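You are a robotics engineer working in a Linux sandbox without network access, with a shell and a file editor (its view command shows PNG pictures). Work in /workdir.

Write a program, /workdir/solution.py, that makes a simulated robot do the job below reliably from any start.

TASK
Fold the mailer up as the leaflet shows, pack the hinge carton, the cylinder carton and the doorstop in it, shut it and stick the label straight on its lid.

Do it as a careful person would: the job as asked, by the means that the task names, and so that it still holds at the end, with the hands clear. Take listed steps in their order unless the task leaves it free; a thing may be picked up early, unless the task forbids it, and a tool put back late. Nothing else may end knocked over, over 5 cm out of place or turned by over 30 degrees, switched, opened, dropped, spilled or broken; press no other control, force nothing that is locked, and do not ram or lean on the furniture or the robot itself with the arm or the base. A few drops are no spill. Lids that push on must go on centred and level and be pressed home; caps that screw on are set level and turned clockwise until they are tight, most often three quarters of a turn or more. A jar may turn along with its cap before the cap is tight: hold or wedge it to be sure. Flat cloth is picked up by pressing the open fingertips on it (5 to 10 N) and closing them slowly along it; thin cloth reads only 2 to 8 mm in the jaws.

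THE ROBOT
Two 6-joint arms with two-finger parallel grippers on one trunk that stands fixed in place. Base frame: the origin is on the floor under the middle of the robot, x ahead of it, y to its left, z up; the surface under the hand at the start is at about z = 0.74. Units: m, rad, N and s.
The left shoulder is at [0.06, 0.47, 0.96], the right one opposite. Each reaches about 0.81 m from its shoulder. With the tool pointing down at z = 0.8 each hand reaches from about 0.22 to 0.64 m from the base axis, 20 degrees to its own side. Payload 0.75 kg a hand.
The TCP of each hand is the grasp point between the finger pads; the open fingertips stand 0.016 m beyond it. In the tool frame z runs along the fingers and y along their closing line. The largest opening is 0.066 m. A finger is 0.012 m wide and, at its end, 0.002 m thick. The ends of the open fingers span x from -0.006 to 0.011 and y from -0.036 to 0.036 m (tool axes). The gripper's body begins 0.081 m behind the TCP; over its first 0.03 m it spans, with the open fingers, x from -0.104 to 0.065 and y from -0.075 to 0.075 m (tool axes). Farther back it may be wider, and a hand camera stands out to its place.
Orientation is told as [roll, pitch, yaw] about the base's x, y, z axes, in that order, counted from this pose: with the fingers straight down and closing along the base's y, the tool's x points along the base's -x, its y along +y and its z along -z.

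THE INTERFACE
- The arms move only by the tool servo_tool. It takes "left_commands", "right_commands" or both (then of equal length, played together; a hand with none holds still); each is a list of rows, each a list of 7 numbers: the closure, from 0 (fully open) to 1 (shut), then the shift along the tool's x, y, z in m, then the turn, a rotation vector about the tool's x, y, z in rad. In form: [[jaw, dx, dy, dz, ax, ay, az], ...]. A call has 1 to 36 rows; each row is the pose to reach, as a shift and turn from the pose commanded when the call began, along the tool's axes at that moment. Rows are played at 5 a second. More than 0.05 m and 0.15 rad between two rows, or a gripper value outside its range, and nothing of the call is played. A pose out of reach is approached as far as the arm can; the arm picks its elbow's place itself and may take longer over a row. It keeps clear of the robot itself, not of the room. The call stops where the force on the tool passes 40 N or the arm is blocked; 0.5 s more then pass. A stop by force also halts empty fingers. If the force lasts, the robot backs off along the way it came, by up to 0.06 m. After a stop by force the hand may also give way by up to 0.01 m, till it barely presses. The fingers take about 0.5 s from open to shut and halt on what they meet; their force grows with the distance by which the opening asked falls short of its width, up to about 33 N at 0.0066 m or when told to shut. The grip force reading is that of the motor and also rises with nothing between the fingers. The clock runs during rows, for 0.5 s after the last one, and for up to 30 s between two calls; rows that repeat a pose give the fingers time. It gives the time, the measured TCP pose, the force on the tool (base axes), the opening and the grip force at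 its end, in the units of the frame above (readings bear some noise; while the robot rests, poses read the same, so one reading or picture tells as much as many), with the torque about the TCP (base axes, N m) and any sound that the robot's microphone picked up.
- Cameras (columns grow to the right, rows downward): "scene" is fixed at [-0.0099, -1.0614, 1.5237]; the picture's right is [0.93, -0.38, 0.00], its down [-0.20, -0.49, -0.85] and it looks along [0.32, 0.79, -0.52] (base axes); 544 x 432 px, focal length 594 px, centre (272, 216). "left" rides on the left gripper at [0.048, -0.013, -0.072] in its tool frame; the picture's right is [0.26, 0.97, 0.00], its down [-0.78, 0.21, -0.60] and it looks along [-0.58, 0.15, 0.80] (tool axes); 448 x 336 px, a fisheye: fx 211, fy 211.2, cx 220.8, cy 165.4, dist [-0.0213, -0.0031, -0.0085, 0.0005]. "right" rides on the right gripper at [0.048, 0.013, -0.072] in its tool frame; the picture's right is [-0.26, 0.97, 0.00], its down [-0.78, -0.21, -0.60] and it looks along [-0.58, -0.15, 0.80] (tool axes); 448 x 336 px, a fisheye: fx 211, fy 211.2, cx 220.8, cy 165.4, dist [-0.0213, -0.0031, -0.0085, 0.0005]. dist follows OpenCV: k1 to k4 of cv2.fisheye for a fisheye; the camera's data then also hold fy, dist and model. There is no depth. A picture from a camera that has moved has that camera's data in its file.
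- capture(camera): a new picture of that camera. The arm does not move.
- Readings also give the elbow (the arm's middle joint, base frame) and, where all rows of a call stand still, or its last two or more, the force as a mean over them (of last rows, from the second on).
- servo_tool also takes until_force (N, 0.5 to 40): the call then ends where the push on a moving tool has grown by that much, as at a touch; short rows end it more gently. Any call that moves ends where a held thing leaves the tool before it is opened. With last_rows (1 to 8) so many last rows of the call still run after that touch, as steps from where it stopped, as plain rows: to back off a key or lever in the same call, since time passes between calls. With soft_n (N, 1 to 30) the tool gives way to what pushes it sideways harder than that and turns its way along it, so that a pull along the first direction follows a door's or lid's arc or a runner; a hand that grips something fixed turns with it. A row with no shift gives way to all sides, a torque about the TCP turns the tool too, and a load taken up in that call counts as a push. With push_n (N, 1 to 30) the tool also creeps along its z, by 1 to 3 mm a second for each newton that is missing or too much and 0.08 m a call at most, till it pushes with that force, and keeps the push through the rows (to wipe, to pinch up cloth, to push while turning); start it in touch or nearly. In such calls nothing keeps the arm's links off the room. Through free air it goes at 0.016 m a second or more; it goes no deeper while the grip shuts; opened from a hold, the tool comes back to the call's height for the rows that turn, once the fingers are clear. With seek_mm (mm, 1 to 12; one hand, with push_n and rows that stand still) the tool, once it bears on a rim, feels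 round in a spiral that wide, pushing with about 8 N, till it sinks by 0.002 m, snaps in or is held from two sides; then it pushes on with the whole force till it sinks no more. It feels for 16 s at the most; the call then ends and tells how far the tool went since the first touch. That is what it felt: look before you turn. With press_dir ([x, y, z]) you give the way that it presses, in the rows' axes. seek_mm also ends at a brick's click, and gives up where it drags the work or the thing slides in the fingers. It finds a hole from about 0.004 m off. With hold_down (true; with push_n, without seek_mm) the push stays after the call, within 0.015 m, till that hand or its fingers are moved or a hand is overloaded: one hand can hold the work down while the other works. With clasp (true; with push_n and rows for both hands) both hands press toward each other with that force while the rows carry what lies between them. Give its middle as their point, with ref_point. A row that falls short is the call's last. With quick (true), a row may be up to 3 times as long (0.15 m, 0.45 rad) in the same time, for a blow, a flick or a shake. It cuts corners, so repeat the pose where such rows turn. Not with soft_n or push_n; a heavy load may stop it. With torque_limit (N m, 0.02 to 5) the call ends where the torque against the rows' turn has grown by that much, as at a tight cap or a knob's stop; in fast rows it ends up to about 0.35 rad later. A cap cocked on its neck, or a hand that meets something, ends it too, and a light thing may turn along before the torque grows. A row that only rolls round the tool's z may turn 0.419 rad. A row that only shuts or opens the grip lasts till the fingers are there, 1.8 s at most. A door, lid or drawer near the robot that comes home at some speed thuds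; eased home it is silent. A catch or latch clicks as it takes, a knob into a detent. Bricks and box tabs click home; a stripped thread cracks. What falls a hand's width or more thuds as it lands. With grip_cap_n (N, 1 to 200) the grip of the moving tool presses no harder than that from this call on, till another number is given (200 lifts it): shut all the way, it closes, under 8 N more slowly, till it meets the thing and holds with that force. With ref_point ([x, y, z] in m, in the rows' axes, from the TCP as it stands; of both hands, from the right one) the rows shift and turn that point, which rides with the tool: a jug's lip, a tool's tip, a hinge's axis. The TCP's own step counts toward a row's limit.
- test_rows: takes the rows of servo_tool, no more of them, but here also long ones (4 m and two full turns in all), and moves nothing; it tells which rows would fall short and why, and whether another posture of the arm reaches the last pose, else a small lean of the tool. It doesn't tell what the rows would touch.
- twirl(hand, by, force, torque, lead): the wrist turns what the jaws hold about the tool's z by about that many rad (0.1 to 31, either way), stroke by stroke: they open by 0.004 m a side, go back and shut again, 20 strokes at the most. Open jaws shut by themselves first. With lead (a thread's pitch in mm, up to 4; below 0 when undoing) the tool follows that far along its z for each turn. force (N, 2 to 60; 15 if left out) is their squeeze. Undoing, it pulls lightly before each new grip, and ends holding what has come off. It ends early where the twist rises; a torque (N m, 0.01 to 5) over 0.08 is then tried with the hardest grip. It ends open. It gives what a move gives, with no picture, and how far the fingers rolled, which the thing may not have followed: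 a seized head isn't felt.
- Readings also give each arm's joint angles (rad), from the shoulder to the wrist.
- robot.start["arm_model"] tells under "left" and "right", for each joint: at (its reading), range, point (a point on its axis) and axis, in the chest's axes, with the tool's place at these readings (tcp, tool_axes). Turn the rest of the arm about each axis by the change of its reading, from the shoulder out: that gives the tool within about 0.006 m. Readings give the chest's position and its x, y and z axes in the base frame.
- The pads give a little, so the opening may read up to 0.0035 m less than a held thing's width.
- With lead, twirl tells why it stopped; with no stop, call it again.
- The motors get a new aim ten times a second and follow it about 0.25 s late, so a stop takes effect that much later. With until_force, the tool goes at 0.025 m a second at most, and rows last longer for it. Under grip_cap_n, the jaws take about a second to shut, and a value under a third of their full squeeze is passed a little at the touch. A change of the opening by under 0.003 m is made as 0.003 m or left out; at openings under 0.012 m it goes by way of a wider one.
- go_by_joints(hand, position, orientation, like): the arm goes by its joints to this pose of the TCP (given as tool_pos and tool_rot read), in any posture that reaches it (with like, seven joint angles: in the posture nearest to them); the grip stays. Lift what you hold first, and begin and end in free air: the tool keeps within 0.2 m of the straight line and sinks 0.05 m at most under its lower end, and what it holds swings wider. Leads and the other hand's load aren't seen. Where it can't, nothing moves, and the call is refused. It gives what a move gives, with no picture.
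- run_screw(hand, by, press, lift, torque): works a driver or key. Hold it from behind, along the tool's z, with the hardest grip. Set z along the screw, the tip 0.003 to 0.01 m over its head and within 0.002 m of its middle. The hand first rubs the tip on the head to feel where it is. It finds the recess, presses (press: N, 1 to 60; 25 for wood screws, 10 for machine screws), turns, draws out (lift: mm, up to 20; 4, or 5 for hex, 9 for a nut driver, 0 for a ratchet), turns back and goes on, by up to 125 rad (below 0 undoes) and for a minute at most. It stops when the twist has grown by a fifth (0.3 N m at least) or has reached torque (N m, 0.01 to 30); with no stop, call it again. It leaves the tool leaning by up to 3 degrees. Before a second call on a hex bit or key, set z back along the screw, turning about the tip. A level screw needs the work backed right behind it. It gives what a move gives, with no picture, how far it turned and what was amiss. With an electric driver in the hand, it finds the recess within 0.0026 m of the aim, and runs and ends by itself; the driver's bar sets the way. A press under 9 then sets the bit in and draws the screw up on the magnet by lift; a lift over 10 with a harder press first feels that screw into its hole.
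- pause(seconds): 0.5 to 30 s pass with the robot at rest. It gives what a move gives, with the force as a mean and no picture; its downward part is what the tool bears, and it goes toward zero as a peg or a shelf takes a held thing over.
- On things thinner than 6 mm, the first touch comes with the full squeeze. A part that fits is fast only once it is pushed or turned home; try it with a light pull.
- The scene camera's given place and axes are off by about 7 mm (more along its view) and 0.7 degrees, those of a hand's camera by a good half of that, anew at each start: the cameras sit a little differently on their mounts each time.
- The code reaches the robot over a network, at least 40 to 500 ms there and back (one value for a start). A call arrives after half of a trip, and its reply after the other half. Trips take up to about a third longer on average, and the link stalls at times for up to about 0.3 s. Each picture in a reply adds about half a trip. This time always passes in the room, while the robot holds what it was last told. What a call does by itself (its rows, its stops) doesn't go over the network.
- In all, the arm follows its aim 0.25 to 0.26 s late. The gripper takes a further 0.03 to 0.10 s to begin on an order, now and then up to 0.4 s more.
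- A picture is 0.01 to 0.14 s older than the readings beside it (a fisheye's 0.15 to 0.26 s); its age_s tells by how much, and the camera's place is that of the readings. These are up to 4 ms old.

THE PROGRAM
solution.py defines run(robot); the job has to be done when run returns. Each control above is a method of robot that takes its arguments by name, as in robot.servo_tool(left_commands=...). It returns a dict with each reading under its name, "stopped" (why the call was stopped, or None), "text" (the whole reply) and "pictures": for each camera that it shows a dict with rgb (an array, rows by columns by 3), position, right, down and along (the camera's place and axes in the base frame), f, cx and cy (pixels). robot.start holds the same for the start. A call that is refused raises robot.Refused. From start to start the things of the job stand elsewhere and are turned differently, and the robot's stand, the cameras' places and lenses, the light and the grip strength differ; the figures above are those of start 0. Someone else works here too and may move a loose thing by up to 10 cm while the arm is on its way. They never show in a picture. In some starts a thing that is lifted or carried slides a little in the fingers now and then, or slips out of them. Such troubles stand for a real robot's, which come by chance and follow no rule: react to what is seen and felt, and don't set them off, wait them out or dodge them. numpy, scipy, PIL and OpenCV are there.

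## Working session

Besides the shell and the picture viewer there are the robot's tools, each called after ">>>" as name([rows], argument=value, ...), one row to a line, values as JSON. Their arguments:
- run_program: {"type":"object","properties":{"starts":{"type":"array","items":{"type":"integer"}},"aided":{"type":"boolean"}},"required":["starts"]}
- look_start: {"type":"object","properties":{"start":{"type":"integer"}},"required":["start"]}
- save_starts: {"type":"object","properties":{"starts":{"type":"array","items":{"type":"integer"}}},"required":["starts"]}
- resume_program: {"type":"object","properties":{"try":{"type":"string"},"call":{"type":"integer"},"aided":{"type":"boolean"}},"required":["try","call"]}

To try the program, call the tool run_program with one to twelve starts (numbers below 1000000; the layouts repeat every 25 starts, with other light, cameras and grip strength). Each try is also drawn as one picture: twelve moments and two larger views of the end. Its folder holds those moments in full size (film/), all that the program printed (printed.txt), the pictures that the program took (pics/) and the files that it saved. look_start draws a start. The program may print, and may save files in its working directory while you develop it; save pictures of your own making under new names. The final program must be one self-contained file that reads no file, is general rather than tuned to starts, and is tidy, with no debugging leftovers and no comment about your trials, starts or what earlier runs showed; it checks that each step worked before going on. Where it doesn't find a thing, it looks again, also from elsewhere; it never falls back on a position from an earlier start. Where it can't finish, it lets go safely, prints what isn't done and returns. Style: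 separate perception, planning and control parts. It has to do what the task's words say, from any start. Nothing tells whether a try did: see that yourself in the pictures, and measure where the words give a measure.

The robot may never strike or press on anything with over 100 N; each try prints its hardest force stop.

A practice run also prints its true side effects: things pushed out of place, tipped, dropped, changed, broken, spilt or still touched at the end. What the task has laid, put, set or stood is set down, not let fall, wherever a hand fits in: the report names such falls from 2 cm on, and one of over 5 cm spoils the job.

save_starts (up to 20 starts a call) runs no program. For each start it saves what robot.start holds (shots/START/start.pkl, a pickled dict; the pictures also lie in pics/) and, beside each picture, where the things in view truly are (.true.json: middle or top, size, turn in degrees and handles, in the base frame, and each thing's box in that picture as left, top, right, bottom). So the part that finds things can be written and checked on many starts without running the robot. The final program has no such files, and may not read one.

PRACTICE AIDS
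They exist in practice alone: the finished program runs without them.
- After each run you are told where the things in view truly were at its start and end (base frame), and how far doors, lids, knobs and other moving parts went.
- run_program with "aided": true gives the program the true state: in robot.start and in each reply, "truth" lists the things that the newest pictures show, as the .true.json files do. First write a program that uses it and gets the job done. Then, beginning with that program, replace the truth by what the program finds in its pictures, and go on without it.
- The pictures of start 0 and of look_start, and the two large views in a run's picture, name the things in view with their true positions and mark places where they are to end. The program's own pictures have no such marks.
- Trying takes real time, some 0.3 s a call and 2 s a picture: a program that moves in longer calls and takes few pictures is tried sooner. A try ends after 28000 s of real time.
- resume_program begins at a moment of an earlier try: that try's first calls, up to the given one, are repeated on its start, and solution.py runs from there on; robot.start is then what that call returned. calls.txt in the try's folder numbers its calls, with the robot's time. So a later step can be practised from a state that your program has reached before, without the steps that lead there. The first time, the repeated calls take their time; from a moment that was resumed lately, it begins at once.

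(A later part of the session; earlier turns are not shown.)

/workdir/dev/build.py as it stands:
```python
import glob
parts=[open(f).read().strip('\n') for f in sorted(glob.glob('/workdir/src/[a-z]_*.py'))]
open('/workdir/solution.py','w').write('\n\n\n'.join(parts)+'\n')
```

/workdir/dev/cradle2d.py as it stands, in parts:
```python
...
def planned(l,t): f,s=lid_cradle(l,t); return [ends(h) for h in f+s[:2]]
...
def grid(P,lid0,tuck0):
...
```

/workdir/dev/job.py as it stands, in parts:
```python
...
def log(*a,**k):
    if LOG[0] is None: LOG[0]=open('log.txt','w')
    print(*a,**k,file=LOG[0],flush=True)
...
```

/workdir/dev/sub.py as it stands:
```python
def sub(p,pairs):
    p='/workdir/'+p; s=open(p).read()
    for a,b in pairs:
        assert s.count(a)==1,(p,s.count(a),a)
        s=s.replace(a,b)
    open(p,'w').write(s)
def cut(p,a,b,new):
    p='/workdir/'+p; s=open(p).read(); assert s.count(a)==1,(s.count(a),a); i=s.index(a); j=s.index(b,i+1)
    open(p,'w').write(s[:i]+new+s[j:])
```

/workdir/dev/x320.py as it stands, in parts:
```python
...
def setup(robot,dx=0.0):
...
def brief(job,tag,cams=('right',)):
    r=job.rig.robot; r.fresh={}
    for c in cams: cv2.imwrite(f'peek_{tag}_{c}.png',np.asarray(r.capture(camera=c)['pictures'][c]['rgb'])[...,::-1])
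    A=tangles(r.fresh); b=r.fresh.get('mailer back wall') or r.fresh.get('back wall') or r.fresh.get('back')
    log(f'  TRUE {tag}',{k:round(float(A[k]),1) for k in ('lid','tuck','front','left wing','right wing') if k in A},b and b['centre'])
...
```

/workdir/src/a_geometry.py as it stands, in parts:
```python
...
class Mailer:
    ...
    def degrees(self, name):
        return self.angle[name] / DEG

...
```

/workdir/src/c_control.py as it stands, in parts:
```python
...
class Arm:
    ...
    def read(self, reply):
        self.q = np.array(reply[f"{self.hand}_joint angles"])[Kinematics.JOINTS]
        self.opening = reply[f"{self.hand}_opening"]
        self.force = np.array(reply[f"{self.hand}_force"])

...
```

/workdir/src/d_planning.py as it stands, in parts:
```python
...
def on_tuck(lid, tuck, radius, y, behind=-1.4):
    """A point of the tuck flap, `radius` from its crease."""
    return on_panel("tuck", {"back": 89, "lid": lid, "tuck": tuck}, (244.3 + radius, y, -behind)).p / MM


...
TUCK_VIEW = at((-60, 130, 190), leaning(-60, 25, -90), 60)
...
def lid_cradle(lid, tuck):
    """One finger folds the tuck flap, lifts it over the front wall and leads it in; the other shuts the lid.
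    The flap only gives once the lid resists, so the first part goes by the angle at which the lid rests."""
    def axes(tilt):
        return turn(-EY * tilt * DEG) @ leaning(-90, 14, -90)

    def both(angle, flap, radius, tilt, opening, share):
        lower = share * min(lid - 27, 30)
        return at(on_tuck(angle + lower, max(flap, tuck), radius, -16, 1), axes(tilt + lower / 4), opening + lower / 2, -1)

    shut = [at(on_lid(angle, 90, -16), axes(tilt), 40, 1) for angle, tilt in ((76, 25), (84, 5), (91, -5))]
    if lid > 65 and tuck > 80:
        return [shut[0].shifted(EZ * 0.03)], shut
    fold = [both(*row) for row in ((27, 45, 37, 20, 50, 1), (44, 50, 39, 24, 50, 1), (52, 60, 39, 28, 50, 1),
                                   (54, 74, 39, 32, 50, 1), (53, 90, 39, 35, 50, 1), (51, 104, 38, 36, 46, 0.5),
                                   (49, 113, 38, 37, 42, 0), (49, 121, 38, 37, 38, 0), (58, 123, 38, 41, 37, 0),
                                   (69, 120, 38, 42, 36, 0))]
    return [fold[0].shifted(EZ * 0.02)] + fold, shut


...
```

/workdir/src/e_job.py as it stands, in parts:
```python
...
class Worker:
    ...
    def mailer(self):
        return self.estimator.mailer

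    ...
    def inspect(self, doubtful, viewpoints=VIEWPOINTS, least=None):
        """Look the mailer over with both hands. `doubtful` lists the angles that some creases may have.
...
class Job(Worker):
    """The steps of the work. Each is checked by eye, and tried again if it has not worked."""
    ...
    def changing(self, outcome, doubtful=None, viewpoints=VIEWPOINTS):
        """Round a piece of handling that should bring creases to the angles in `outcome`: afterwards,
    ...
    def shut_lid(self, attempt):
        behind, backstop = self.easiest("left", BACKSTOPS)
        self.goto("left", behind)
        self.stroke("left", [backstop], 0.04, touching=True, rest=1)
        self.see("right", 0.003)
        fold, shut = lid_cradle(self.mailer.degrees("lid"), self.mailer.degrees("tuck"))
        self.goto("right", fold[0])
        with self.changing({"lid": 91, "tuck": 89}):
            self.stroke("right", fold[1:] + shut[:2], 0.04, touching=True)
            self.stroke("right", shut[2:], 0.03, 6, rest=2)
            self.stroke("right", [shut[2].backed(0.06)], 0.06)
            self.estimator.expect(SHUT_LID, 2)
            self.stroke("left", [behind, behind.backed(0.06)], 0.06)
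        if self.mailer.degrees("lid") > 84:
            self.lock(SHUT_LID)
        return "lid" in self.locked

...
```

View /workdir/tmp/v.png

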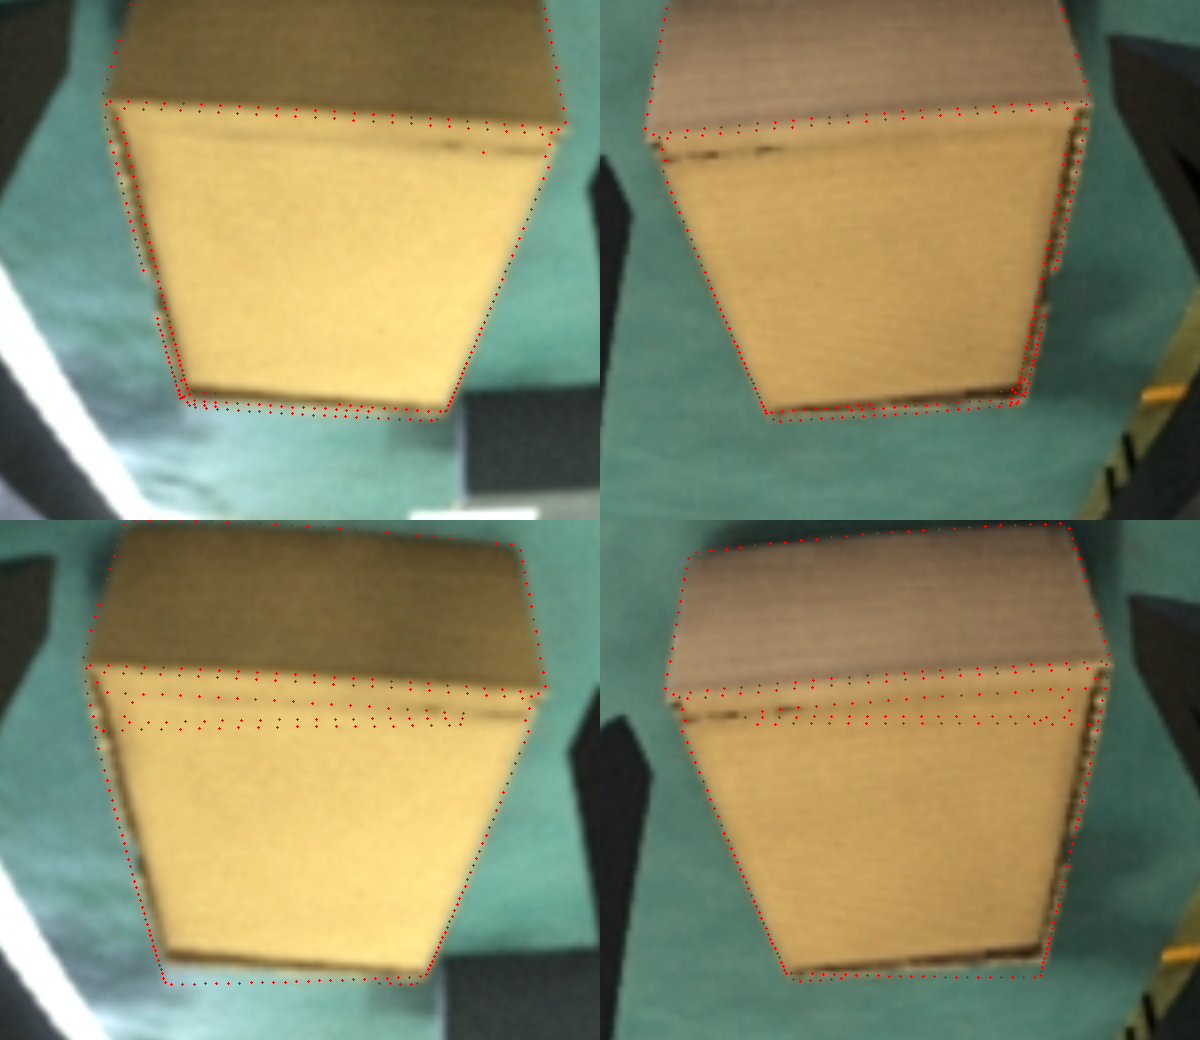

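```bash
cd /workdir && python - <<'E'
import sys; sys.path.insert(0,'dev')
from sub import sub
sub('src/d_planning.py',[('on_tuck(angle + lower, max(flap, tuck), radius, -16, 1)','on_tuck(angle + lower, flap, radius, -16, 1)')])
sub('src/e_job.py',[('''        with self.changing({"lid": 91, "tuck": 89}):
            self.stroke("right", fold[1:] + shut[:2], 0.04, touching=True)
''','''        shapes = {"lid": np.arange(21, 92, 5), "tuck": np.arange(39, 110, 5)}
        with self.changing({"lid": 91, "tuck": 89}, shapes, [TUCK_VIEW]):
            self.stroke("right", fold[1:] + shut[:2], 0.012 if attempt else 0.03, touching=True)
'''),('if self.mailer.degrees("lid") > 84:','if self.mailer.degrees("lid") > 78:')])
E
cat > tmp/cpath.py <<'E'
import sys; sys.path.insert(0,'/workdir/dev')
from cradle2d import *
for l,t,dl in ((49,41,0),(49,50,0),(49,58,0)):
  print(l,t,dl,'\n'+grid(planned(l+dl,t),l,t))
E
python tmp/cpath.py
cat >> dev/x320.py <<'E'
def trial(robot,plans):
    """plans: one (plan, offset) for each go at the lid"""
    job=setup(robot); job.inspect({},[TUCK_VIEW]); st=Job.stroke
    def stroke(s,hand,holds,*a,**k):
        st(s,hand,holds,*a,**k)
        if hand=='right' and len(holds)>5: brief(s,'folded')
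    Job.stroke=stroke; G=Job.shut_lid.__globals__; real=G['lid_cradle']
    for k,(plan,off) in enumerate(plans):
        def shifted(l,t):
            fold,shut=(plan or real)(l,t); m=lambda w:[h.shifted(np.array(off)*MM) for h in w]; return m(fold),m(shut[:2])+shut[2:]
        G['lid_cradle']=shifted; ok=job.shut_lid(k); log('attempt',k,off,ok)
        if ok: break
E
cat > solution.py <<'E'
import sys; sys.path.insert(0,'/workdir/dev')
from x320 import *
def run(robot): trial(robot,[(old_cradle,(-9,0,4)),(None,(0,0,0)),(None,(0,0,0))])
E
```

```text
49 41 0 
.#### .#### .#### .#### ##### ..### ....# ..... 
##### ##### ##### .#### .#### ..### ....# ..... 
##### .#### .#### ..### ..### ..### ....# ..... 
##### ##### ##### ##### ##### ##### .#### ....#  110 Tmax [107, 107, 101, 114]
49 50 0 
..### .#### .#### .#### ##### ...## ....# ..... 
#.### ##### ##### ##### .#### ..### ....# ..... 
##### ##### .#### .#### .#### ...## ..... ..... 
##### ##### ##### ##### ##### ##### .#### ....#  109 Tmax [109, 109, 104, 115]
49 58 0 
..### ..### ..### ..### #.### ...## ..... ..... 
#..## ##### ##### ##### .#### ..### ....# ..... 
#.### #.### ##### .#### .#### ....# ..... ..... 
##### ##### ##### ##### ##### ##### ##### ....#  102 Tmax [110, 111, 107, 115]
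```

>>> resume_program(try="103_start320", call=478, aided=true)

```text
start 320: the program ran to its end; ended at 1057 s after 38 calls; force stops 0; side effects: none; picture: runs/114_start320/film.png
truly, at the start (base frame, m): mailer middle [0.316, 0.049, 0.741], turned -76.0 degrees; hinge carton middle [0.299, 0.436, 0.749], turned -178.0 degrees; mailer inside top [0.32, 0.05, 0.743], turned -76.0 degrees; cylinder carton middle [0.606, 0.296, 0.75], turned -104.0 degrees; doorstop middle [0.389, 0.311, 0.75], turned -89.0 degrees; label middle [0.463, -0.264, 0.815], turned -81.0 degrees; mailer right outer wall middle [0.348, -0.082, 0.741], turned to 0.0 degrees (shut 90.0, open 0.0); mailer back wall middle [0.407, 0.071, 0.741], turned to -0.0 degrees (shut 90.0, open 0.0); mailer right back ear middle [0.435, -0.053, 0.741], turned to 0.0 degrees (shut 90.0, open 0.0); mailer right wall top middle [0.356, -0.116, 0.741], turned to 0.0 degrees (shut 90.0, open 0.0); mailer front wall middle [0.226, 0.027, 0.741], turned to 0.0 degrees (shut 90.0, open 0.0); mailer right front ear middle [0.257, -0.096, 0.741], turned to -0.0 degrees (shut 90.0, open 0.0); mailer right inner wall middle [0.364, -0.149, 0.741], turned to 0.0 degrees (shut 90.0, open 0.0); mailer lid middle [0.495, 0.092, 0.741], turned to -0.0 degrees (shut 90.0, open 0.0); mailer right lid wing middle [0.523, -0.02, 0.741], turned to 0.0 degrees (shut 90.0, open 0.0); mailer left outer wall middle [0.284, 0.18, 0.741], turned to 0.0 degrees (shut 90.0, open 0.0)
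truly, at the end (base frame, m): label middle [0.463, -0.264, 0.815], turned -81.0 degrees; mailer left wall top middle [0.357, 0.116, 0.805], turned to 80.3 degrees (shut 90.0, open 0.0); mailer right wall top middle [0.355, -0.084, 0.805], turned to 80.2 degrees (shut 90.0, open 0.0); mailer left lid wing middle [0.358, 0.108, 0.779], turned to 89.1 degrees (shut 90.0, open 0.0); mailer right lid wing middle [0.356, -0.076, 0.779], turned to 89.1 degrees (shut 90.0, open 0.0); mailer left inner wall middle [0.357, 0.113, 0.775], turned to 99.0 degrees (shut 90.0, open 0.0); mailer left outer wall middle [0.357, 0.12, 0.773], turned to 89.6 degrees (shut 90.0, open 0.0); mailer right inner wall middle [0.355, -0.08, 0.775], turned to 99.0 degrees (shut 90.0, open 0.0); mailer right outer wall middle [0.355, -0.087, 0.773], turned to 89.6 degrees (shut 90.0, open 0.0); mailer lid middle [0.357, 0.016, 0.802], turned to 91.5 degrees (shut 90.0, open 0.0); mailer front wall middle [0.295, 0.017, 0.773], turned to 89.7 degrees (shut 90.0, open 0.0); mailer tuck flap middle [0.298, 0.017, 0.772], turned to 88.1 degrees (shut 90.0, open 0.0); label feeder middle [0.506, -0.257, 0.777], turned -81.0 degrees
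truly, parts that move: mailer right outer wall turns from 90 (shut) to 0 (open) degrees: 0 at the start, 0 to 89.6 on the way, 89.6 at the end; mailer back wall turns from 90 (shut) to 0 (open) degrees: -0 at the start, -0 to 91.2 on the way, 90.7 at the end; mailer right back ear turns from 90 (shut) to 0 (open) degrees: 0 at the start, 0 to 0 on the way, 0 at the end; mailer right wall top turns from 90 (shut) to 0 (open) degrees: 0 at the start, 0 to 80.2 on the way, 80.2 at the end; mailer front wall turns from 90 (shut) to 0 (open) degrees: 0 at the start, 0 to 90.8 on the way, 89.7 at the end; mailer right front ear turns from 90 (shut) to 0 (open) degrees: -0 at the start, -0 to -0 on the way, -0 at the end; mailer right inner wall turns from 90 (shut) to 0 (open) degrees: 0 at the start, 0 to 99 on the way, 99 at the end; mailer lid turns from 90 (shut) to 0 (open) degrees: -0 at the start, -0 to 91.5 on the way, 91.5 at the end
```

```bash
cd /workdir && grep -v idle runs/114_start320/log.txt | sed "s/'front.*}//" | cut -c1-200; cat runs/114_start320/printed.txt | tail
```

```text
  [27]  lr 0.78 0.79 [356.  14.  -1.] d[ 0. -0.  0.] lid=28 tuck=41 Lw=87 Rw=87
    29 shut_lid:689 l at[67. 28. 27.] off[ 2.  0. -6.] o54.0 Fz-6
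  [30] shut_lid:690 r 0.78 [355.  15.  -0.] d[-1.  1. -0.] lid=28 tuck=42 Lw=87 Rw=86
    32 shut_lid:695 r at[-55.  19.  80.] off[1. 3. 1.] o41.0 Fz2
  TRUE folded {'lid': 78.9, 'tuck': 53.3,  [0.416, 0.015, 0.773]
    34 shut_lid:696 r at[-49.  21.  71.] off[-1.  5.  9.] o39.6 Fz12
  [42] shut_lid:694 lr 0.91 0.59 [355.  14.  -1.] d[-1.  0. -1.] lid=57/49! tuck=45 Lw=88 Rw=88
attempt 0 (-9, 0, 4) False
    44 shut_lid:689 l at[68. 27. 31.] off[ 3. -1. -2.] o54.0 Fz-5
  [45] shut_lid:690 r 0.89 [356.  15.  -1.] d[-0.  1. -1.] lid=50 tuck=44 Lw=88 Rw=87
    47 shut_lid:695 r at[-57.  18.  94.] off[-10.   2.  19.] o61.2 Fz4
    48 shut_lid:695 r at[-29.  22. 112.] off[18.  6. 37.] o37.4 Fz6
    49 shut_lid:695 r at[-45.  18.  77.] off[2. 2. 2.] o38.5 Fz2
  TRUE folded {'lid': 81.2, 'tuck': 97.2,  [0.418, 0.016, 0.773]
    51 shut_lid:696 r at[-46.  18.  65.] off[1. 2. 3.] o38.2 Fz4
  [59] shut_lid:694 lr 0.86 0.88 [356.  16.  -1.] lid=86/92 tuck=89 Lw=89 Rw=89
attempt 1 (0, 0, 0) True
```

```bash
cd /workdir; cat > solution.py <<'E'
import sys; sys.path.insert(0,'/workdir/dev')
from x320 import *
def run(robot): trial(robot,[(None,(-9,0,4)),(None,(-9,0,4)),(None,(0,0,0))])
E
```

```text
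(no output)
```

>>> resume_program(try="103_start320", call=478, aided=true)

```text
start 320: the program ran to its end; ended at 1007 s after 22 calls; force stops 0; side effects: none; picture: runs/115_start320/film.png
truly, at the start (base frame, m): mailer middle [0.316, 0.049, 0.741], turned -76.0 degrees; hinge carton middle [0.299, 0.436, 0.749], turned -178.0 degrees; mailer inside top [0.32, 0.05, 0.743], turned -76.0 degrees; cylinder carton middle [0.606, 0.296, 0.75], turned -104.0 degrees; doorstop middle [0.389, 0.311, 0.75], turned -89.0 degrees; label middle [0.463, -0.264, 0.815], turned -81.0 degrees; mailer right outer wall middle [0.348, -0.082, 0.741], turned to 0.0 degrees (shut 90.0, open 0.0); mailer back wall middle [0.407, 0.071, 0.741], turned to -0.0 degrees (shut 90.0, open 0.0); mailer right back ear middle [0.435, -0.053, 0.741], turned to 0.0 degrees (shut 90.0, open 0.0); mailer right wall top middle [0.356, -0.116, 0.741], turned to 0.0 degrees (shut 90.0, open 0.0); mailer front wall middle [0.226, 0.027, 0.741], turned to 0.0 degrees (shut 90.0, open 0.0); mailer right front ear middle [0.257, -0.096, 0.741], turned to -0.0 degrees (shut 90.0, open 0.0); mailer right inner wall middle [0.364, -0.149, 0.741], turned to 0.0 degrees (shut 90.0, open 0.0); mailer lid middle [0.495, 0.092, 0.741], turned to -0.0 degrees (shut 90.0, open 0.0); mailer right lid wing middle [0.523, -0.02, 0.741], turned to 0.0 degrees (shut 90.0, open 0.0); mailer left outer wall middle [0.284, 0.18, 0.741], turned to 0.0 degrees (shut 90.0, open 0.0)
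truly, at the end (base frame, m): label middle [0.463, -0.264, 0.815], turned -81.0 degrees; mailer left wall top middle [0.356, 0.117, 0.805], turned to 80.3 degrees (shut 90.0, open 0.0); mailer right wall top middle [0.354, -0.084, 0.805], turned to 80.2 degrees (shut 90.0, open 0.0); mailer left lid wing middle [0.357, 0.109, 0.779], turned to 89.1 degrees (shut 90.0, open 0.0); mailer right lid wing middle [0.355, -0.076, 0.779], turned to 89.1 degrees (shut 90.0, open 0.0); mailer left inner wall middle [0.356, 0.113, 0.775], turned to 99.0 degrees (shut 90.0, open 0.0); mailer left outer wall middle [0.356, 0.12, 0.773], turned to 89.6 degrees (shut 90.0, open 0.0); mailer right inner wall middle [0.354, -0.08, 0.775], turned to 99.0 degrees (shut 90.0, open 0.0); mailer right outer wall middle [0.354, -0.087, 0.773], turned to 89.6 degrees (shut 90.0, open 0.0); mailer lid middle [0.356, 0.016, 0.802], turned to 91.5 degrees (shut 90.0, open 0.0); mailer front wall middle [0.293, 0.017, 0.773], turned to 89.2 degrees (shut 90.0, open 0.0); mailer tuck flap middle [0.296, 0.017, 0.772], turned to 88.0 degrees (shut 90.0, open 0.0); label feeder middle [0.506, -0.257, 0.777], turned -81.0 degrees
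truly, parts that move: mailer right outer wall turns from 90 (shut) to 0 (open) degrees: 0 at the start, 0 to 89.6 on the way, 89.6 at the end; mailer back wall turns from 90 (shut) to 0 (open) degrees: -0 at the start, -0 to 91.1 on the way, 90.7 at the end; mailer right back ear turns from 90 (shut) to 0 (open) degrees: 0 at the start, 0 to 0 on the way, 0 at the end; mailer right wall top turns from 90 (shut) to 0 (open) degrees: 0 at the start, 0 to 80.2 on the way, 80.2 at the end; mailer front wall turns from 90 (shut) to 0 (open) degrees: 0 at the start, 0 to 89.4 on the way, 89.2 at the end; mailer right front ear turns from 90 (shut) to 0 (open) degrees: -0 at the start, -0 to -0 on the way, -0 at the end; mailer right inner wall turns from 90 (shut) to 0 (open) degrees: 0 at the start, 0 to 99 on the way, 99 at the end; mailer lid turns from 90 (shut) to 0 (open) degrees: -0 at the start, -0 to 91.5 on the way, 91.5 at the end
```

```bash
cd /workdir && grep -v idle runs/115_start320/log.txt | sed "s/'front.*}//" | cut -c1-200; cat runs/115_start320/printed.txt | tail; sed -i 's/(-9,0,4)/(8,0,-9)/g' solution.py
```

```text
  [27]  lr 0.79 0.79 [356.  14.  -1.] d[ 0. -0.  0.] lid=27 tuck=41 Lw=87 Rw=86
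    29 shut_lid:689 l at[66. 28. 27.] off[ 1. -0. -6.] o54.0 Fz-4
  [30] shut_lid:690 r 0.78 [355.  15.  -0.] d[-1.  1. -0.] lid=27 tuck=42 Lw=87 Rw=86
    32 shut_lid:695 r at[-52.  20.  86.] off[4. 4. 7.] o40.3 Fz3
    33 shut_lid:695 r at[-53.  20.  83.] off[3. 4. 3.] o40.0 Fz3
  TRUE folded {'lid': 78.1, 'tuck': 98.6,  [0.416, 0.016, 0.773]
    35 shut_lid:696 r at[-47.  19.  65.] off[1. 3. 3.] o39.6 Fz3
  [43] shut_lid:694 lr 0.87 0.88 [355.  16.  -1.] lid=86/92 tuck=88 Lw=89 Rw=89
attempt 0 (-9, 0, 4) True
```

>>> resume_program(try="103_start320", call=478, aided=true)

```text
start 320: the program ran to its end; ended at 1055 s after 39 calls; force stops 0; side effects: none; picture: runs/116_start320/film.png
truly, at the start (base frame, m): mailer middle [0.316, 0.049, 0.741], turned -76.0 degrees; hinge carton middle [0.299, 0.436, 0.749], turned -178.0 degrees; mailer inside top [0.32, 0.05, 0.743], turned -76.0 degrees; cylinder carton middle [0.606, 0.296, 0.75], turned -104.0 degrees; doorstop middle [0.389, 0.311, 0.75], turned -89.0 degrees; label middle [0.463, -0.264, 0.815], turned -81.0 degrees; mailer right outer wall middle [0.348, -0.082, 0.741], turned to 0.0 degrees (shut 90.0, open 0.0); mailer back wall middle [0.407, 0.071, 0.741], turned to -0.0 degrees (shut 90.0, open 0.0); mailer right back ear middle [0.435, -0.053, 0.741], turned to 0.0 degrees (shut 90.0, open 0.0); mailer right wall top middle [0.356, -0.116, 0.741], turned to 0.0 degrees (shut 90.0, open 0.0); mailer front wall middle [0.226, 0.027, 0.741], turned to 0.0 degrees (shut 90.0, open 0.0); mailer right front ear middle [0.257, -0.096, 0.741], turned to -0.0 degrees (shut 90.0, open 0.0); mailer right inner wall middle [0.364, -0.149, 0.741], turned to 0.0 degrees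 (shut 90.0, open 0.0); mailer lid middle [0.495, 0.092, 0.741], turned to -0.0 degrees (shut 90.0, open 0.0); mailer right lid wing middle [0.523, -0.02, 0.741], turned to 0.0 degrees (shut 90.0, open 0.0); mailer left outer wall middle [0.284, 0.18, 0.741], turned to 0.0 degrees (shut 90.0, open 0.0)
truly, at the end (base frame, m): label middle [0.463, -0.264, 0.815], turned -81.0 degrees; mailer left wall top middle [0.355, 0.12, 0.805], turned to 80.3 degrees (shut 90.0, open 0.0); mailer right wall top middle [0.365, -0.081, 0.805], turned to 80.3 degrees (shut 90.0, open 0.0); mailer left lid wing middle [0.356, 0.112, 0.779], turned to 89.1 degrees (shut 90.0, open 0.0); mailer left inner wall middle [0.355, 0.116, 0.775], turned to 98.9 degrees (shut 90.0, open 0.0); mailer left outer wall middle [0.355, 0.123, 0.773], turned to 89.6 degrees (shut 90.0, open 0.0); mailer right lid wing middle [0.365, -0.073, 0.779], turned to 89.1 degrees (shut 90.0, open 0.0); mailer right outer wall middle [0.365, -0.084, 0.773], turned to 89.6 degrees (shut 90.0, open 0.0); mailer right inner wall middle [0.365, -0.077, 0.775], turned to 98.9 degrees (shut 90.0, open 0.0); mailer lid middle [0.36, 0.019, 0.802], turned to 91.0 degrees (shut 90.0, open 0.0); mailer front wall middle [0.298, 0.016, 0.773], turned to 89.2 degrees (shut 90.0, open 0.0); mailer tuck flap middle [0.301, 0.017, 0.772], turned to 88.6 degrees (shut 90.0, open 0.0); label feeder middle [0.506, -0.257, 0.777], turned -81.0 degrees
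truly, parts that move: mailer right outer wall turns from 90 (shut) to 0 (open) degrees: 0 at the start, 0 to 89.6 on the way, 89.6 at the end; mailer back wall turns from 90 (shut) to 0 (open) degrees: -0 at the start, -0 to 91.2 on the way, 91.2 at the end; mailer right back ear turns from 90 (shut) to 0 (open) degrees: 0 at the start, 0 to 0 on the way, 0 at the end; mailer right wall top turns from 90 (shut) to 0 (open) degrees: 0 at the start, 0 to 80.3 on the way, 80.3 at the end; mailer front wall turns from 90 (shut) to 0 (open) degrees: 0 at the start, 0 to 90.9 on the way, 89.2 at the end; mailer right front ear turns from 90 (shut) to 0 (open) degrees: -0 at the start, -0 to -0 on the way, -0 at the end; mailer right inner wall turns from 90 (shut) to 0 (open) degrees: 0 at the start, 0 to 99 on the way, 98.9 at the end; mailer lid turns from 90 (shut) to 0 (open) degrees: -0 at the start, -0 to 91 on the way, 91 at the end
```

```bash
cd /workdir && grep -v idle runs/116_start320/log.txt | sed "s/'front.*}//" | cut -c1-200; cat runs/116_start320/printed.txt | tail
```

```text
  [27]  lr 0.79 0.80 [357.  14.  -1.] d[ 1. -0.  0.] lid=27 tuck=41 Lw=87 Rw=86
    29 shut_lid:689 l at[65. 28. 26.] off[ 0. -0. -7.] o54.0 Fz-5
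  [30] shut_lid:690 r 0.78 [355.  15.  -0.] d[-0.  1. -0.] lid=27 tuck=42 Lw=87 Rw=86
    32 shut_lid:695 r at[-43.  18.  67.] off[-5.  2.  1.] o40.3 Fz3
    33 shut_lid:695 r at[-41.  18.  67.] off[-3.  2.  1.] o39.6 Fz4
  TRUE folded {'lid': 86.9, 'tuck': 40.4,  [0.423, 0.018, 0.773]
    35 shut_lid:696 r at[-41.  18.  70.] off[6. 2. 8.] o40.0 Fz10
  [43] shut_lid:694 lr 0.91 0.59 [359.  14.   1.] d[-0.  0. -1.] lid=59/53 tuck=37 Lw=88 Rw=89
attempt 0 (8, 0, -9) False
    45 shut_lid:689 l at[66. 28. 29.] off[ 1.  0. -4.] o54.0 Fz-5
  [46] shut_lid:690 r 0.90 [358.  15.   2.] d[-0.  1. -0.] lid=54 tuck=36 Lw=88 Rw=89
    48 shut_lid:695 r at[-49.  16.  75.] off[-11.  -0.   9.] o63.0 Fz4
    49 shut_lid:695 r at[-28.  27. 114.] off[10. 11. 48.] o38.9 Fz13
    50 shut_lid:695 r at[-39.  17.  70.] off[-1.  1.  3.] o38.5 Fz4
  TRUE folded {'lid': 85.5, 'tuck': 93.9,  [0.423, 0.023, 0.773]
    52 shut_lid:696 r at[-43.  15.  65.] off[ 4. -1.  3.] o38.9 Fz4
  [60] shut_lid:694 lr 0.87 0.88 [360.  19.   3.] lid=85/91 tuck=89 Lw=89 Rw=89
attempt 1 (8, 0, -9) True
```

```bash
cd /workdir && python - <<'E'
import sys; sys.path.insert(0,'dev')
from sub import sub
sub('src/d_planning.py',[('((27, 45, 37, 20, 50, 1), (44, 50, 39, 24, 50, 1), (52, 60, 39, 28, 50, 1),','((27, 45, 41, 20, 50, 1), (44, 50, 43, 24, 50, 1), (52, 60, 43, 28, 52, 1),'),
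('(54, 74, 39, 32, 50, 1), (53, 90, 39, 35, 50, 1), (51, 104, 38, 36, 46, 0.5),','(54, 74, 42, 32, 52, 1), (53, 90, 41, 35, 51, 1), (51, 104, 40, 36, 46, 0.5),'),
('(49, 113, 38, 37, 42, 0),','(49, 113, 39, 37, 42, 0),'),('min(lid - 27, 30)','min(lid - 27, 27)')])
E
cat > tmp/cpath.py <<'E'
import sys; sys.path.insert(0,'/workdir/dev')
from cradle2d import *
for l,t,dl in ((27,41,0),(49,41,0)):
  print(l,t,dl,'\n'+grid(planned(l+dl,t),l,t))
E
python tmp/cpath.py
```

```text
27 41 0 
##### .#### .#### .#### ..### ....# ..... ..... 
##### ##### ##### ##### ..### ...## ..... ..... 
.#### .#### .#### .#### .#### ....# ..... ..... 
##### ##### ##### ##### ##### ##### ..### ....#  101 Tmax [109, 109, 105, 115]
49 41 0 
.#### .#### .#### .#### ##### ...## ..... ..... 
#.### ##### ##### .#### .#### ..### ..... ..... 
##### ##### .#### .#### .#### ...## ..... ..... 
##### ##### ##### ##### ##### ##### .#### ....#  107 Tmax [108, 108, 103, 114]
```

>>> resume_program(try="103_start320", call=478, aided=true)

```text
start 320: the program ran to its end; ended at 1107 s after 56 calls; force stops 0; side effects: none; picture: runs/117_start320/film.png
truly, at the start (base frame, m): mailer middle [0.316, 0.049, 0.741], turned -76.0 degrees; hinge carton middle [0.299, 0.436, 0.749], turned -178.0 degrees; mailer inside top [0.32, 0.05, 0.743], turned -76.0 degrees; cylinder carton middle [0.606, 0.296, 0.75], turned -104.0 degrees; doorstop middle [0.389, 0.311, 0.75], turned -89.0 degrees; label middle [0.463, -0.264, 0.815], turned -81.0 degrees; mailer right outer wall middle [0.348, -0.082, 0.741], turned to 0.0 degrees (shut 90.0, open 0.0); mailer back wall middle [0.407, 0.071, 0.741], turned to -0.0 degrees (shut 90.0, open 0.0); mailer right back ear middle [0.435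, -0.053, 0.741], turned to 0.0 degrees (shut 90.0, open 0.0); mailer right wall top middle [0.356, -0.116, 0.741], turned to 0.0 degrees (shut 90.0, open 0.0); mailer front wall middle [0.226, 0.027, 0.741], turned to 0.0 degrees (shut 90.0, open 0.0); mailer right front ear middle [0.257, -0.096, 0.741], turned to -0.0 degrees (shut 90.0, open 0.0); mailer right inner wall middle [0.364, -0.149, 0.741], turned to 0.0 degrees (shut 90.0, open 0.0); mailer lid middle [0.495, 0.092, 0.741], turned to -0.0 degrees (shut 90.0, open 0.0); mailer right lid wing middle [0.523, -0.02, 0.741], turned to 0.0 degrees (shut 90.0, open 0.0); mailer left outer wall middle [0.284, 0.18, 0.741], turned to 0.0 degrees (shut 90.0, open 0.0)
truly, at the end (base frame, m): mailer middle [0.364, 0.017, 0.741], turned -86.0 degrees; hinge carton middle [0.365, 0.07, 0.752], turned 3.0 degrees; mailer inside top [0.368, 0.017, 0.743], turned -86.0 degrees; cylinder carton middle [0.372, -0.047, 0.753], turned 9.0 degrees; doorstop middle [0.372, 0.007, 0.753], turned 98.0 degrees; label middle [0.463, -0.264, 0.815], turned -81.0 degrees; mailer left lid wing middle [0.354, 0.109, 0.817], turned to 88.2 degrees (shut 90.0, open 0.0); mailer right lid wing middle [0.367, -0.076, 0.817], turned to 88.2 degrees (shut 90.0, open 0.0); mailer tuck flap middle [0.296, 0.012, 0.864], turned to 40.6 degrees (shut 90.0, open 0.0); mailer left wall top middle [0.357, 0.117, 0.805], turned to 80.3 degrees (shut 90.0, open 0.0); mailer right wall top middle [0.371, -0.083, 0.805], turned to 80.3 degrees (shut 90.0, open 0.0); mailer left outer wall middle [0.357, 0.12, 0.773], turned to 89.6 degrees (shut 90.0, open 0.0); mailer right outer wall middle [0.372, -0.086, 0.773], turned to 89.6 degrees (shut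 90.0, open 0.0); mailer lid middle [0.374, 0.018, 0.836], turned to 56.8 degrees (shut 90.0, open 0.0); mailer front wall middle [0.303, 0.012, 0.773], turned to 90.7 degrees (shut 90.0, open 0.0); label feeder middle [0.506, -0.257, 0.777], turned -81.0 degrees
truly, parts that move: mailer right outer wall turns from 90 (shut) to 0 (open) degrees: 0 at the start, 0 to 89.6 on the way, 89.6 at the end; mailer back wall turns from 90 (shut) to 0 (open) degrees: -0 at the start, -0 to 91.2 on the way, 91 at the end; mailer right back ear turns from 90 (shut) to 0 (open) degrees: 0 at the start, 0 to 0 on the way, 0 at the end; mailer right wall top turns from 90 (shut) to 0 (open) degrees: 0 at the start, 0 to 80.3 on the way, 80.3 at the end; mailer front wall turns from 90 (shut) to 0 (open) degrees: 0 at the start, 0 to 91.1 on the way, 90.7 at the end; mailer right front ear turns from 90 (shut) to 0 (open) degrees: -0 at the start, -0 to -0 on the way, -0 at the end; mailer right inner wall turns from 90 (shut) to 0 (open) degrees: 0 at the start, 0 to 99 on the way, 99 at the end; mailer lid turns from 90 (shut) to 0 (open) degrees: -0 at the start, -0 to 86.8 on the way, 56.8 at the end
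```

```bash
cd /workdir && grep -v idle runs/117_start320/log.txt | sed "s/'front.*}//" | cut -c1-200; cat runs/117_start320/printed.txt | tail; sed -i 's/(8,0,-9)/(-9,0,4)/g' solution.py
```

```text
  [27]  lr 0.79 0.79 [356.  14.  -1.] d[ 0. -0.  0.] lid=27 tuck=41 Lw=87 Rw=86
    29 shut_lid:689 l at[66. 27. 28.] off[ 1. -1. -5.] o54.0 Fz-5
  [30] shut_lid:690 r 0.78 [355.  15.  -0.] d[-0.  1. -0.] lid=27 tuck=42 Lw=87 Rw=86
    32 shut_lid:695 r at[-42.  20.  72.] off[-3.  4.  6.] o41.0 Fz3
    33 shut_lid:695 r at[-41.  18.  68.] off[-2.  2.  1.] o39.6 Fz4
  TRUE folded {'lid': 86.6, 'tuck': 46.6,  [0.423, 0.02, 0.773]
    35 shut_lid:696 r at[-41.  18.  71.] off[7. 2. 9.] o40.0 Fz8
  [43] shut_lid:694 lr 0.91 0.62 [358.  17.   1.] d[-1. -0. -1.] lid=58/53 tuck=42 Lw=88 Rw=89
attempt 0 (8, 0, -9) False
    45 shut_lid:689 l at[68. 28. 30.] off[ 3.  0. -3.] o54.0 Fz-6
  [46] shut_lid:690 r 0.87 [358.  17.   1.] d[-1.  0. -1.] lid=54 tuck=41 Lw=88 Rw=89
    48 shut_lid:695 r at[-52.  18.  74.] off[-14.   2.   8.] o63.7 Fz4
    49 shut_lid:695 r at[-32.  27. 112.] off[ 7. 11. 46.] o38.9 Fz4
    50 shut_lid:695 r at[-40.  18.  68.] off[-2.  2.  2.] o39.2 Fz3
  TRUE folded {'lid': 86.5, 'tuck': 47.3,  [0.427, 0.02, 0.773]
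    52 shut_lid:696 r at[-42.  18.  70.] off[5. 2. 8.] o39.6 Fz6
  [60] shut_lid:694 lr 0.90 0.90 [361.  16.   3.] d[-1. -0.  0.] lid=59 tuck=43 Lw=88 Rw=89
attempt 1 (8, 0, -9) False
    62 shut_lid:689 l at[68. 27. 32.] off[ 3. -1. -1.] o54.0 Fz-5
  [63] shut_lid:690 r 0.89 [361.  17.   3.] d[-1.  1. -1.] lid=55 tuck=42 Lw=88 Rw=88
    65 shut_lid:695 r at[-59.  17.  86.] off[-13.   1.  11.] o63.4 Fz3
    66 shut_lid:695 r at[-35.  24. 122.] off[11.  8. 46.] o40.7 Fz3
    67 shut_lid:695 r at[-47.  16.  77.] off[-0.  0.  1.] o39.2 Fz2
  TRUE folded {'lid': 81.3, 'tuck': 47.8,  [0.426, 0.021, 0.773]
    69 shut_lid:696 r at[-47.  18.  72.] off[ 1.  1. 10.] o38.5 Fz9
  [77] shut_lid:694 lr 0.91 0.92 [364.  16.   4.] d[-0. -1. -0.] lid=57 tuck=41 Lw=88 Rw=89
attempt 2 (0, 0, 0) False
```

>>> resume_program(try="103_start320", call=478, aided=true)

```text
start 320: the program ran to its end; ended at 1107 s after 56 calls; force stops 0; side effects: none; picture: runs/118_start320/film.png
truly, at the start (base frame, m): mailer middle [0.316, 0.049, 0.741], turned -76.0 degrees; hinge carton middle [0.299, 0.436, 0.749], turned -178.0 degrees; mailer inside top [0.32, 0.05, 0.743], turned -76.0 degrees; cylinder carton middle [0.606, 0.296, 0.75], turned -104.0 degrees; doorstop middle [0.389, 0.311, 0.75], turned -89.0 degrees; label middle [0.463, -0.264, 0.815], turned -81.0 degrees; mailer right outer wall middle [0.348, -0.082, 0.741], turned to 0.0 degrees (shut 90.0, open 0.0); mailer back wall middle [0.407, 0.071, 0.741], turned to -0.0 degrees (shut 90.0, open 0.0); mailer right back ear middle [0.435, -0.053, 0.741], turned to 0.0 degrees (shut 90.0, open 0.0); mailer right wall top middle [0.356, -0.116, 0.741], turned to 0.0 degrees (shut 90.0, open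 0.0); mailer front wall middle [0.226, 0.027, 0.741], turned to 0.0 degrees (shut 90.0, open 0.0); mailer right front ear middle [0.257, -0.096, 0.741], turned to -0.0 degrees (shut 90.0, open 0.0); mailer right inner wall middle [0.364, -0.149, 0.741], turned to 0.0 degrees (shut 90.0, open 0.0); mailer lid middle [0.495, 0.092, 0.741], turned to -0.0 degrees (shut 90.0, open 0.0); mailer right lid wing middle [0.523, -0.02, 0.741], turned to 0.0 degrees (shut 90.0, open 0.0); mailer left outer wall middle [0.284, 0.18, 0.741], turned to 0.0 degrees (shut 90.0, open 0.0)
truly, at the end (base frame, m): label middle [0.463, -0.264, 0.815], turned -81.0 degrees; mailer left wall top middle [0.358, 0.113, 0.805], turned to 80.3 degrees (shut 90.0, open 0.0); mailer right wall top middle [0.357, -0.087, 0.805], turned to 80.2 degrees (shut 90.0, open 0.0); mailer left lid wing middle [0.359, 0.106, 0.779], turned to 89.1 degrees (shut 90.0, open 0.0); mailer right lid wing middle [0.358, -0.079, 0.779], turned to 89.1 degrees (shut 90.0, open 0.0); mailer left outer wall middle [0.358, 0.117, 0.773], turned to 89.6 degrees (shut 90.0, open 0.0); mailer left inner wall middle [0.358, 0.11, 0.775], turned to 99.0 degrees (shut 90.0, open 0.0); mailer right inner wall middle [0.357, -0.083, 0.775], turned to 99.0 degrees (shut 90.0, open 0.0); mailer right outer wall middle [0.357, -0.09, 0.773], turned to 89.6 degrees (shut 90.0, open 0.0); mailer lid middle [0.359, 0.013, 0.803], turned to 91.3 degrees (shut 90.0, open 0.0); mailer front wall middle [0.296, 0.014, 0.773], turned to 89.9 degrees (shut 90.0, open 0.0); mailer tuck flap middle [0.299, 0.014, 0.773], turned to 88.3 degrees (shut 90.0, open 0.0); label feeder middle [0.506, -0.257, 0.777], turned -81.0 degrees
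truly, parts that move: mailer right outer wall turns from 90 (shut) to 0 (open) degrees: 0 at the start, 0 to 89.6 on the way, 89.6 at the end; mailer back wall turns from 90 (shut) to 0 (open) degrees: -0 at the start, -0 to 91.2 on the way, 90.5 at the end; mailer right back ear turns from 90 (shut) to 0 (open) degrees: 0 at the start, 0 to 0 on the way, 0 at the end; mailer right wall top turns from 90 (shut) to 0 (open) degrees: 0 at the start, 0 to 80.2 on the way, 80.2 at the end; mailer front wall turns from 90 (shut) to 0 (open) degrees: 0 at the start, 0 to 90.8 on the way, 89.9 at the end; mailer right front ear turns from 90 (shut) to 0 (open) degrees: -0 at the start, -0 to -0 on the way, -0 at the end; mailer right inner wall turns from 90 (shut) to 0 (open) degrees: 0 at the start, 0 to 99 on the way, 99 at the end; mailer lid turns from 90 (shut) to 0 (open) degrees: -0 at the start, -0 to 91.3 on the way, 91.3 at the end
```

```bash
cd /workdir && grep -v idle runs/118_start320/log.txt | sed "s/'front.*}//" | cut -c1-200; cat runs/118_start320/printed.txt | tail
```

```text
  [27]  lr 0.78 0.79 [356.  14.  -1.] d[ 0. -0.  0.] lid=28 tuck=41 Lw=87 Rw=87
    29 shut_lid:689 l at[67. 28. 27.] off[ 2. -0. -6.] o54.0 Fz-6
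  [30] shut_lid:690 r 0.78 [355.  15.  -0.] d[-1.  1. -0.] lid=27 tuck=42 Lw=87 Rw=86
    32 shut_lid:695 r at[-55.  21.  85.] off[0. 5. 6.] o40.0 Fz3
    33 shut_lid:695 r at[-56.  20.  84.] off[-0.  4.  5.] o40.0 Fz3
  TRUE folded {'lid': 77.2, 'tuck': 52.6,  [0.416, 0.015, 0.773]
    35 shut_lid:696 r at[-50.  22.  72.] off[-2.  6. 10.] o38.9 Fz9
  [43] shut_lid:694 lr 0.90 0.59 [355.  15.  -1.] d[-1. -0. -1.] lid=56/49 tuck=45 Lw=87 Rw=88
attempt 0 (-9, 0, 4) False
    45 shut_lid:689 l at[68. 28. 30.] off[ 3. -0. -3.] o54.0 Fz-6
  [46] shut_lid:690 r 0.89 [355.  15.  -1.] d[ 0.  0. -1.] lid=50 tuck=44 Lw=87 Rw=88
    48 shut_lid:695 r at[-67.  19. 103.] off[-11.   3.  24.] o63.4 Fz3
    49 shut_lid:695 r at[-34.  20. 125.] off[21.  4. 46.] o38.9 Fz6
    50 shut_lid:695 r at[-56.  20.  83.] off[-0.  4.  4.] o40.0 Fz2
  TRUE folded {'lid': 78.4, 'tuck': 58.9,  [0.417, 0.015, 0.773]
    52 shut_lid:696 r at[-49.  22.  72.] off[-2.  6. 11.] o38.9 Fz8
  [60] shut_lid:694 lr 0.90 0.91 [356.  15.  -1.] d[-0.  0. -1.] lid=56 tuck=49 Lw=87 Rw=89
attempt 1 (-9, 0, 4) False
    62 shut_lid:689 l at[68. 29. 31.] off[ 3.  1. -2.] o54.0 Fz-6
  [63] shut_lid:690 r 0.87 [355.  16.  -1.] d[-1.  1. -1.] lid=52 tuck=49 Lw=87 Rw=88
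    65 shut_lid:695 r at[-58.  17.  92.] off[-11.   1.  16.] o62.6 Fz3
    66 shut_lid:695 r at[-29.  23. 124.] off[17.  7. 49.] o37.8 Fz4
    67 shut_lid:695 r at[-46.  17.  79.] off[0. 1. 4.] o40.7 Fz2
  TRUE folded {'lid': 80.1, 'tuck': 97.9,  [0.419, 0.013, 0.773]
    69 shut_lid:696 r at[-47.  18.  66.] off[0. 2. 4.] o40.3 Fz3
  [77] shut_lid:694 lr 0.86 0.88 [358.  13.  -1.] lid=86/91 tuck=89 Lw=89 Rw=89
attempt 2 (0, 0, 0) True
```

```bash
cd /workdir && python - <<'E'
import sys; sys.path.insert(0,'dev')
from sub import sub
sub('src/d_planning.py',[(b,a) for a,b in [('((27, 45, 37, 20, 50, 1), (44, 50, 39, 24, 50, 1), (52, 60, 39, 28, 50, 1),','((27, 45, 41, 20, 50, 1), (44, 50, 43, 24, 50, 1), (52, 60, 43, 28, 52, 1),'),
('(54, 74, 39, 32, 50, 1), (53, 90, 39, 35, 50, 1), (51, 104, 38, 36, 46, 0.5),','(54, 74, 42, 32, 52, 1), (53, 90, 41, 35, 51, 1), (51, 104, 40, 36, 46, 0.5),'),
('(49, 113, 38, 37, 42, 0),','(49, 113, 39, 37, 42, 0),'),('min(lid - 27, 30)','min(lid - 27, 27)')]])
E
python dev/build.py; diff tmp/solution_103.py solution.py; grep -n "#" solution.py | grep -v "# ----" | cut -c1-170 | head -70
```

```text
973a974,975
>         if "tuck" in doubtful:
>             self.scan(views, [{"lid": lid, "tuck": tuck} for lid in doubtful["lid"] for tuck in doubtful["tuck"][::2]], expected)
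1788c1790,1791
<     """One finger folds the tuck flap and leads it in behind the front wall; the other shuts the lid."""
---
>     """One finger folds the tuck flap, lifts it over the front wall and leads it in; the other shuts the lid.
>     The flap only gives once the lid resists, so the first part goes by the angle at which the lid rests."""
1792,1793c1795,1797
<     def both(lid, tuck, radius, tilt, opening):
<         return at(on_tuck(lid, tuck, radius, -16, 1), axes(tilt), opening, -1)
---
>     def both(angle, flap, radius, tilt, opening, share):
>         lower = share * min(lid - 27, 30)
>         return at(on_tuck(angle + lower, flap, radius, -16, 1), axes(tilt + lower / 4), opening + lower / 2, -1)
1795,1798d1798
<     first = both(lid, tuck, 36, 20, 50)
<     fold = [both(*row) for row in ((43, 50, 38, 24, 50), (51, 60, 38, 28, 50), (53, 74, 38, 32, 50),
<                                    (54, 90, 38, 36, 50), (55, 106, 38, 40, 46), (56, 122, 38, 42, 38),
<                                    (63, 121, 37, 42, 36), (69, 114, 33, 42, 36))]
1800c1800,1806
<     return [first.shifted(EZ * 0.02), first] + fold, shut
---
>     if lid > 65 and tuck > 80:
>         return [shut[0].shifted(EZ * 0.03)], shut
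>     fold = [both(*row) for row in ((27, 45, 37, 20, 50, 1), (44, 50, 39, 24, 50, 1), (52, 60, 39, 28, 50, 1),
>                                    (54, 74, 39, 32, 50, 1), (53, 90, 39, 35, 50, 1), (51, 104, 38, 36, 46, 0.5),
>                                    (49, 113, 38, 37, 42, 0), (49, 121, 38, 37, 38, 0), (58, 123, 38, 41, 37, 0),
>                                    (69, 120, 38, 42, 36, 0))]
>     return [fold[0].shifted(EZ * 0.02)] + fold, shut
2631c2637
<         fold, shut = lid_cradle(self.mailer.degrees("lid"), 45)
---
>         fold, shut = lid_cradle(self.mailer.degrees("lid"), self.mailer.degrees("tuck"))
2633,2634c2639,2641
<         with self.changing({"lid": 91, "tuck": 89}):
<             self.stroke("right", fold[1:] + shut[:2], 0.04, touching=True)
---
>         shapes = {"lid": np.arange(21, 92, 5), "tuck": np.arange(39, 110, 5)}
>         with self.changing({"lid": 91, "tuck": 89}, shapes, [TUCK_VIEW]):
>             self.stroke("right", fold[1:] + shut[:2], 0.012 if attempt else 0.03, touching=True)
2639c2646
<         if self.mailer.degrees("lid") > 84:
---
>         if self.mailer.degrees("lid") > 78:
19:# ======================================================================================
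20:# Geometry
21:# ======================================================================================
30:TIP = np.array([5.0, 0.0, 16.0]) * MM       # the point between the fingertips, from the TCP
154:    STRAIGHT = 0.27         # the elbow's angle with the arm all but stretched
265:CARD = 2.8 * MM          # thickness of the card
381:# ======================================================================================
382:# Perception
383:# ======================================================================================
385:TABLE_COLOUR = np.array([0.69, 1.0, 0.88])      # the table's red, green and blue in neutral light
413:        self.shades = 3.5 * np.log(r + g + 50), 4 * np.log((r + 25) / (b + 25))        # these tell card from card
767:    ARM_SPREAD = np.r_[np.array([1, 0.8, 0.8, 2.5, 2.5, 2.5]) * DEG,       # joint offsets
768:                       np.array([2, 2, 5]) * MM,                            # the arm's foot
769:                       np.array([1, 1, 3]) * MM,                            # the gripper on the wrist
770:                       np.full(3, 4 * MM), np.full(3, 0.35 * DEG)]          # the camera on the gripper
773:    # Silhouettes of the open fingers as (x, z) in mm from the TCP: the camera's side, the far side.
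998:# ======================================================================================
999:# Control
1000:# ======================================================================================
1003:SLIPPED, CRAMPED = "left the tool", "robot's body"      # in the reason for a stop
1250:# ======================================================================================
1251:# Planning
1252:# ======================================================================================
1485:# Strokes are laid out for the left hand, in the mailer's frame, in mm and degrees.
1949:# ======================================================================================
1950:# The job
1951:# ======================================================================================
1965:        self.load = dict.fromkeys(HANDS)        # what each hand carries, and by which grasp
2105:    TRIES, SLIPS = 4, 12        # goes at each step; slips from the hand that do not count as one
2112:        self.clamp_roll = 0.5       # degrees; trimmed when the clamp on the ears turns out lopsided
2142:        except (Setback, ValueError) as setback:        # the latter where a search has nothing to choose from
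2320:        site = site + np.r_[unit((site - self.mailer.place)[:2]) * 4 * MM, 0]       # the arms give by that much
2447:        if self.rig.grip(hand, SHUT, grip_cap_n=20) > 0.004:        # wedged aslant; a lift lets it straighten
2509:        self.estimator.expect({"lid": -1}, 0.5)         # upright, it does not sag, and so it shows its wall's angle
2526:        for least, most in ((84.5, 90.6), (84, 90.8), (83.5, 91.2), (82, 93)):     # past upright, the wing is in the way
2531:                rolled = least < back < most and (front > least - 2 or self.curl("left") > 25)      # which hides it
```

```bash
cd /workdir && cp solution.py tmp/solution_119.py && python -c "import ast;ast.parse(open('solution.py').read())"
```

```text
(no output)
```

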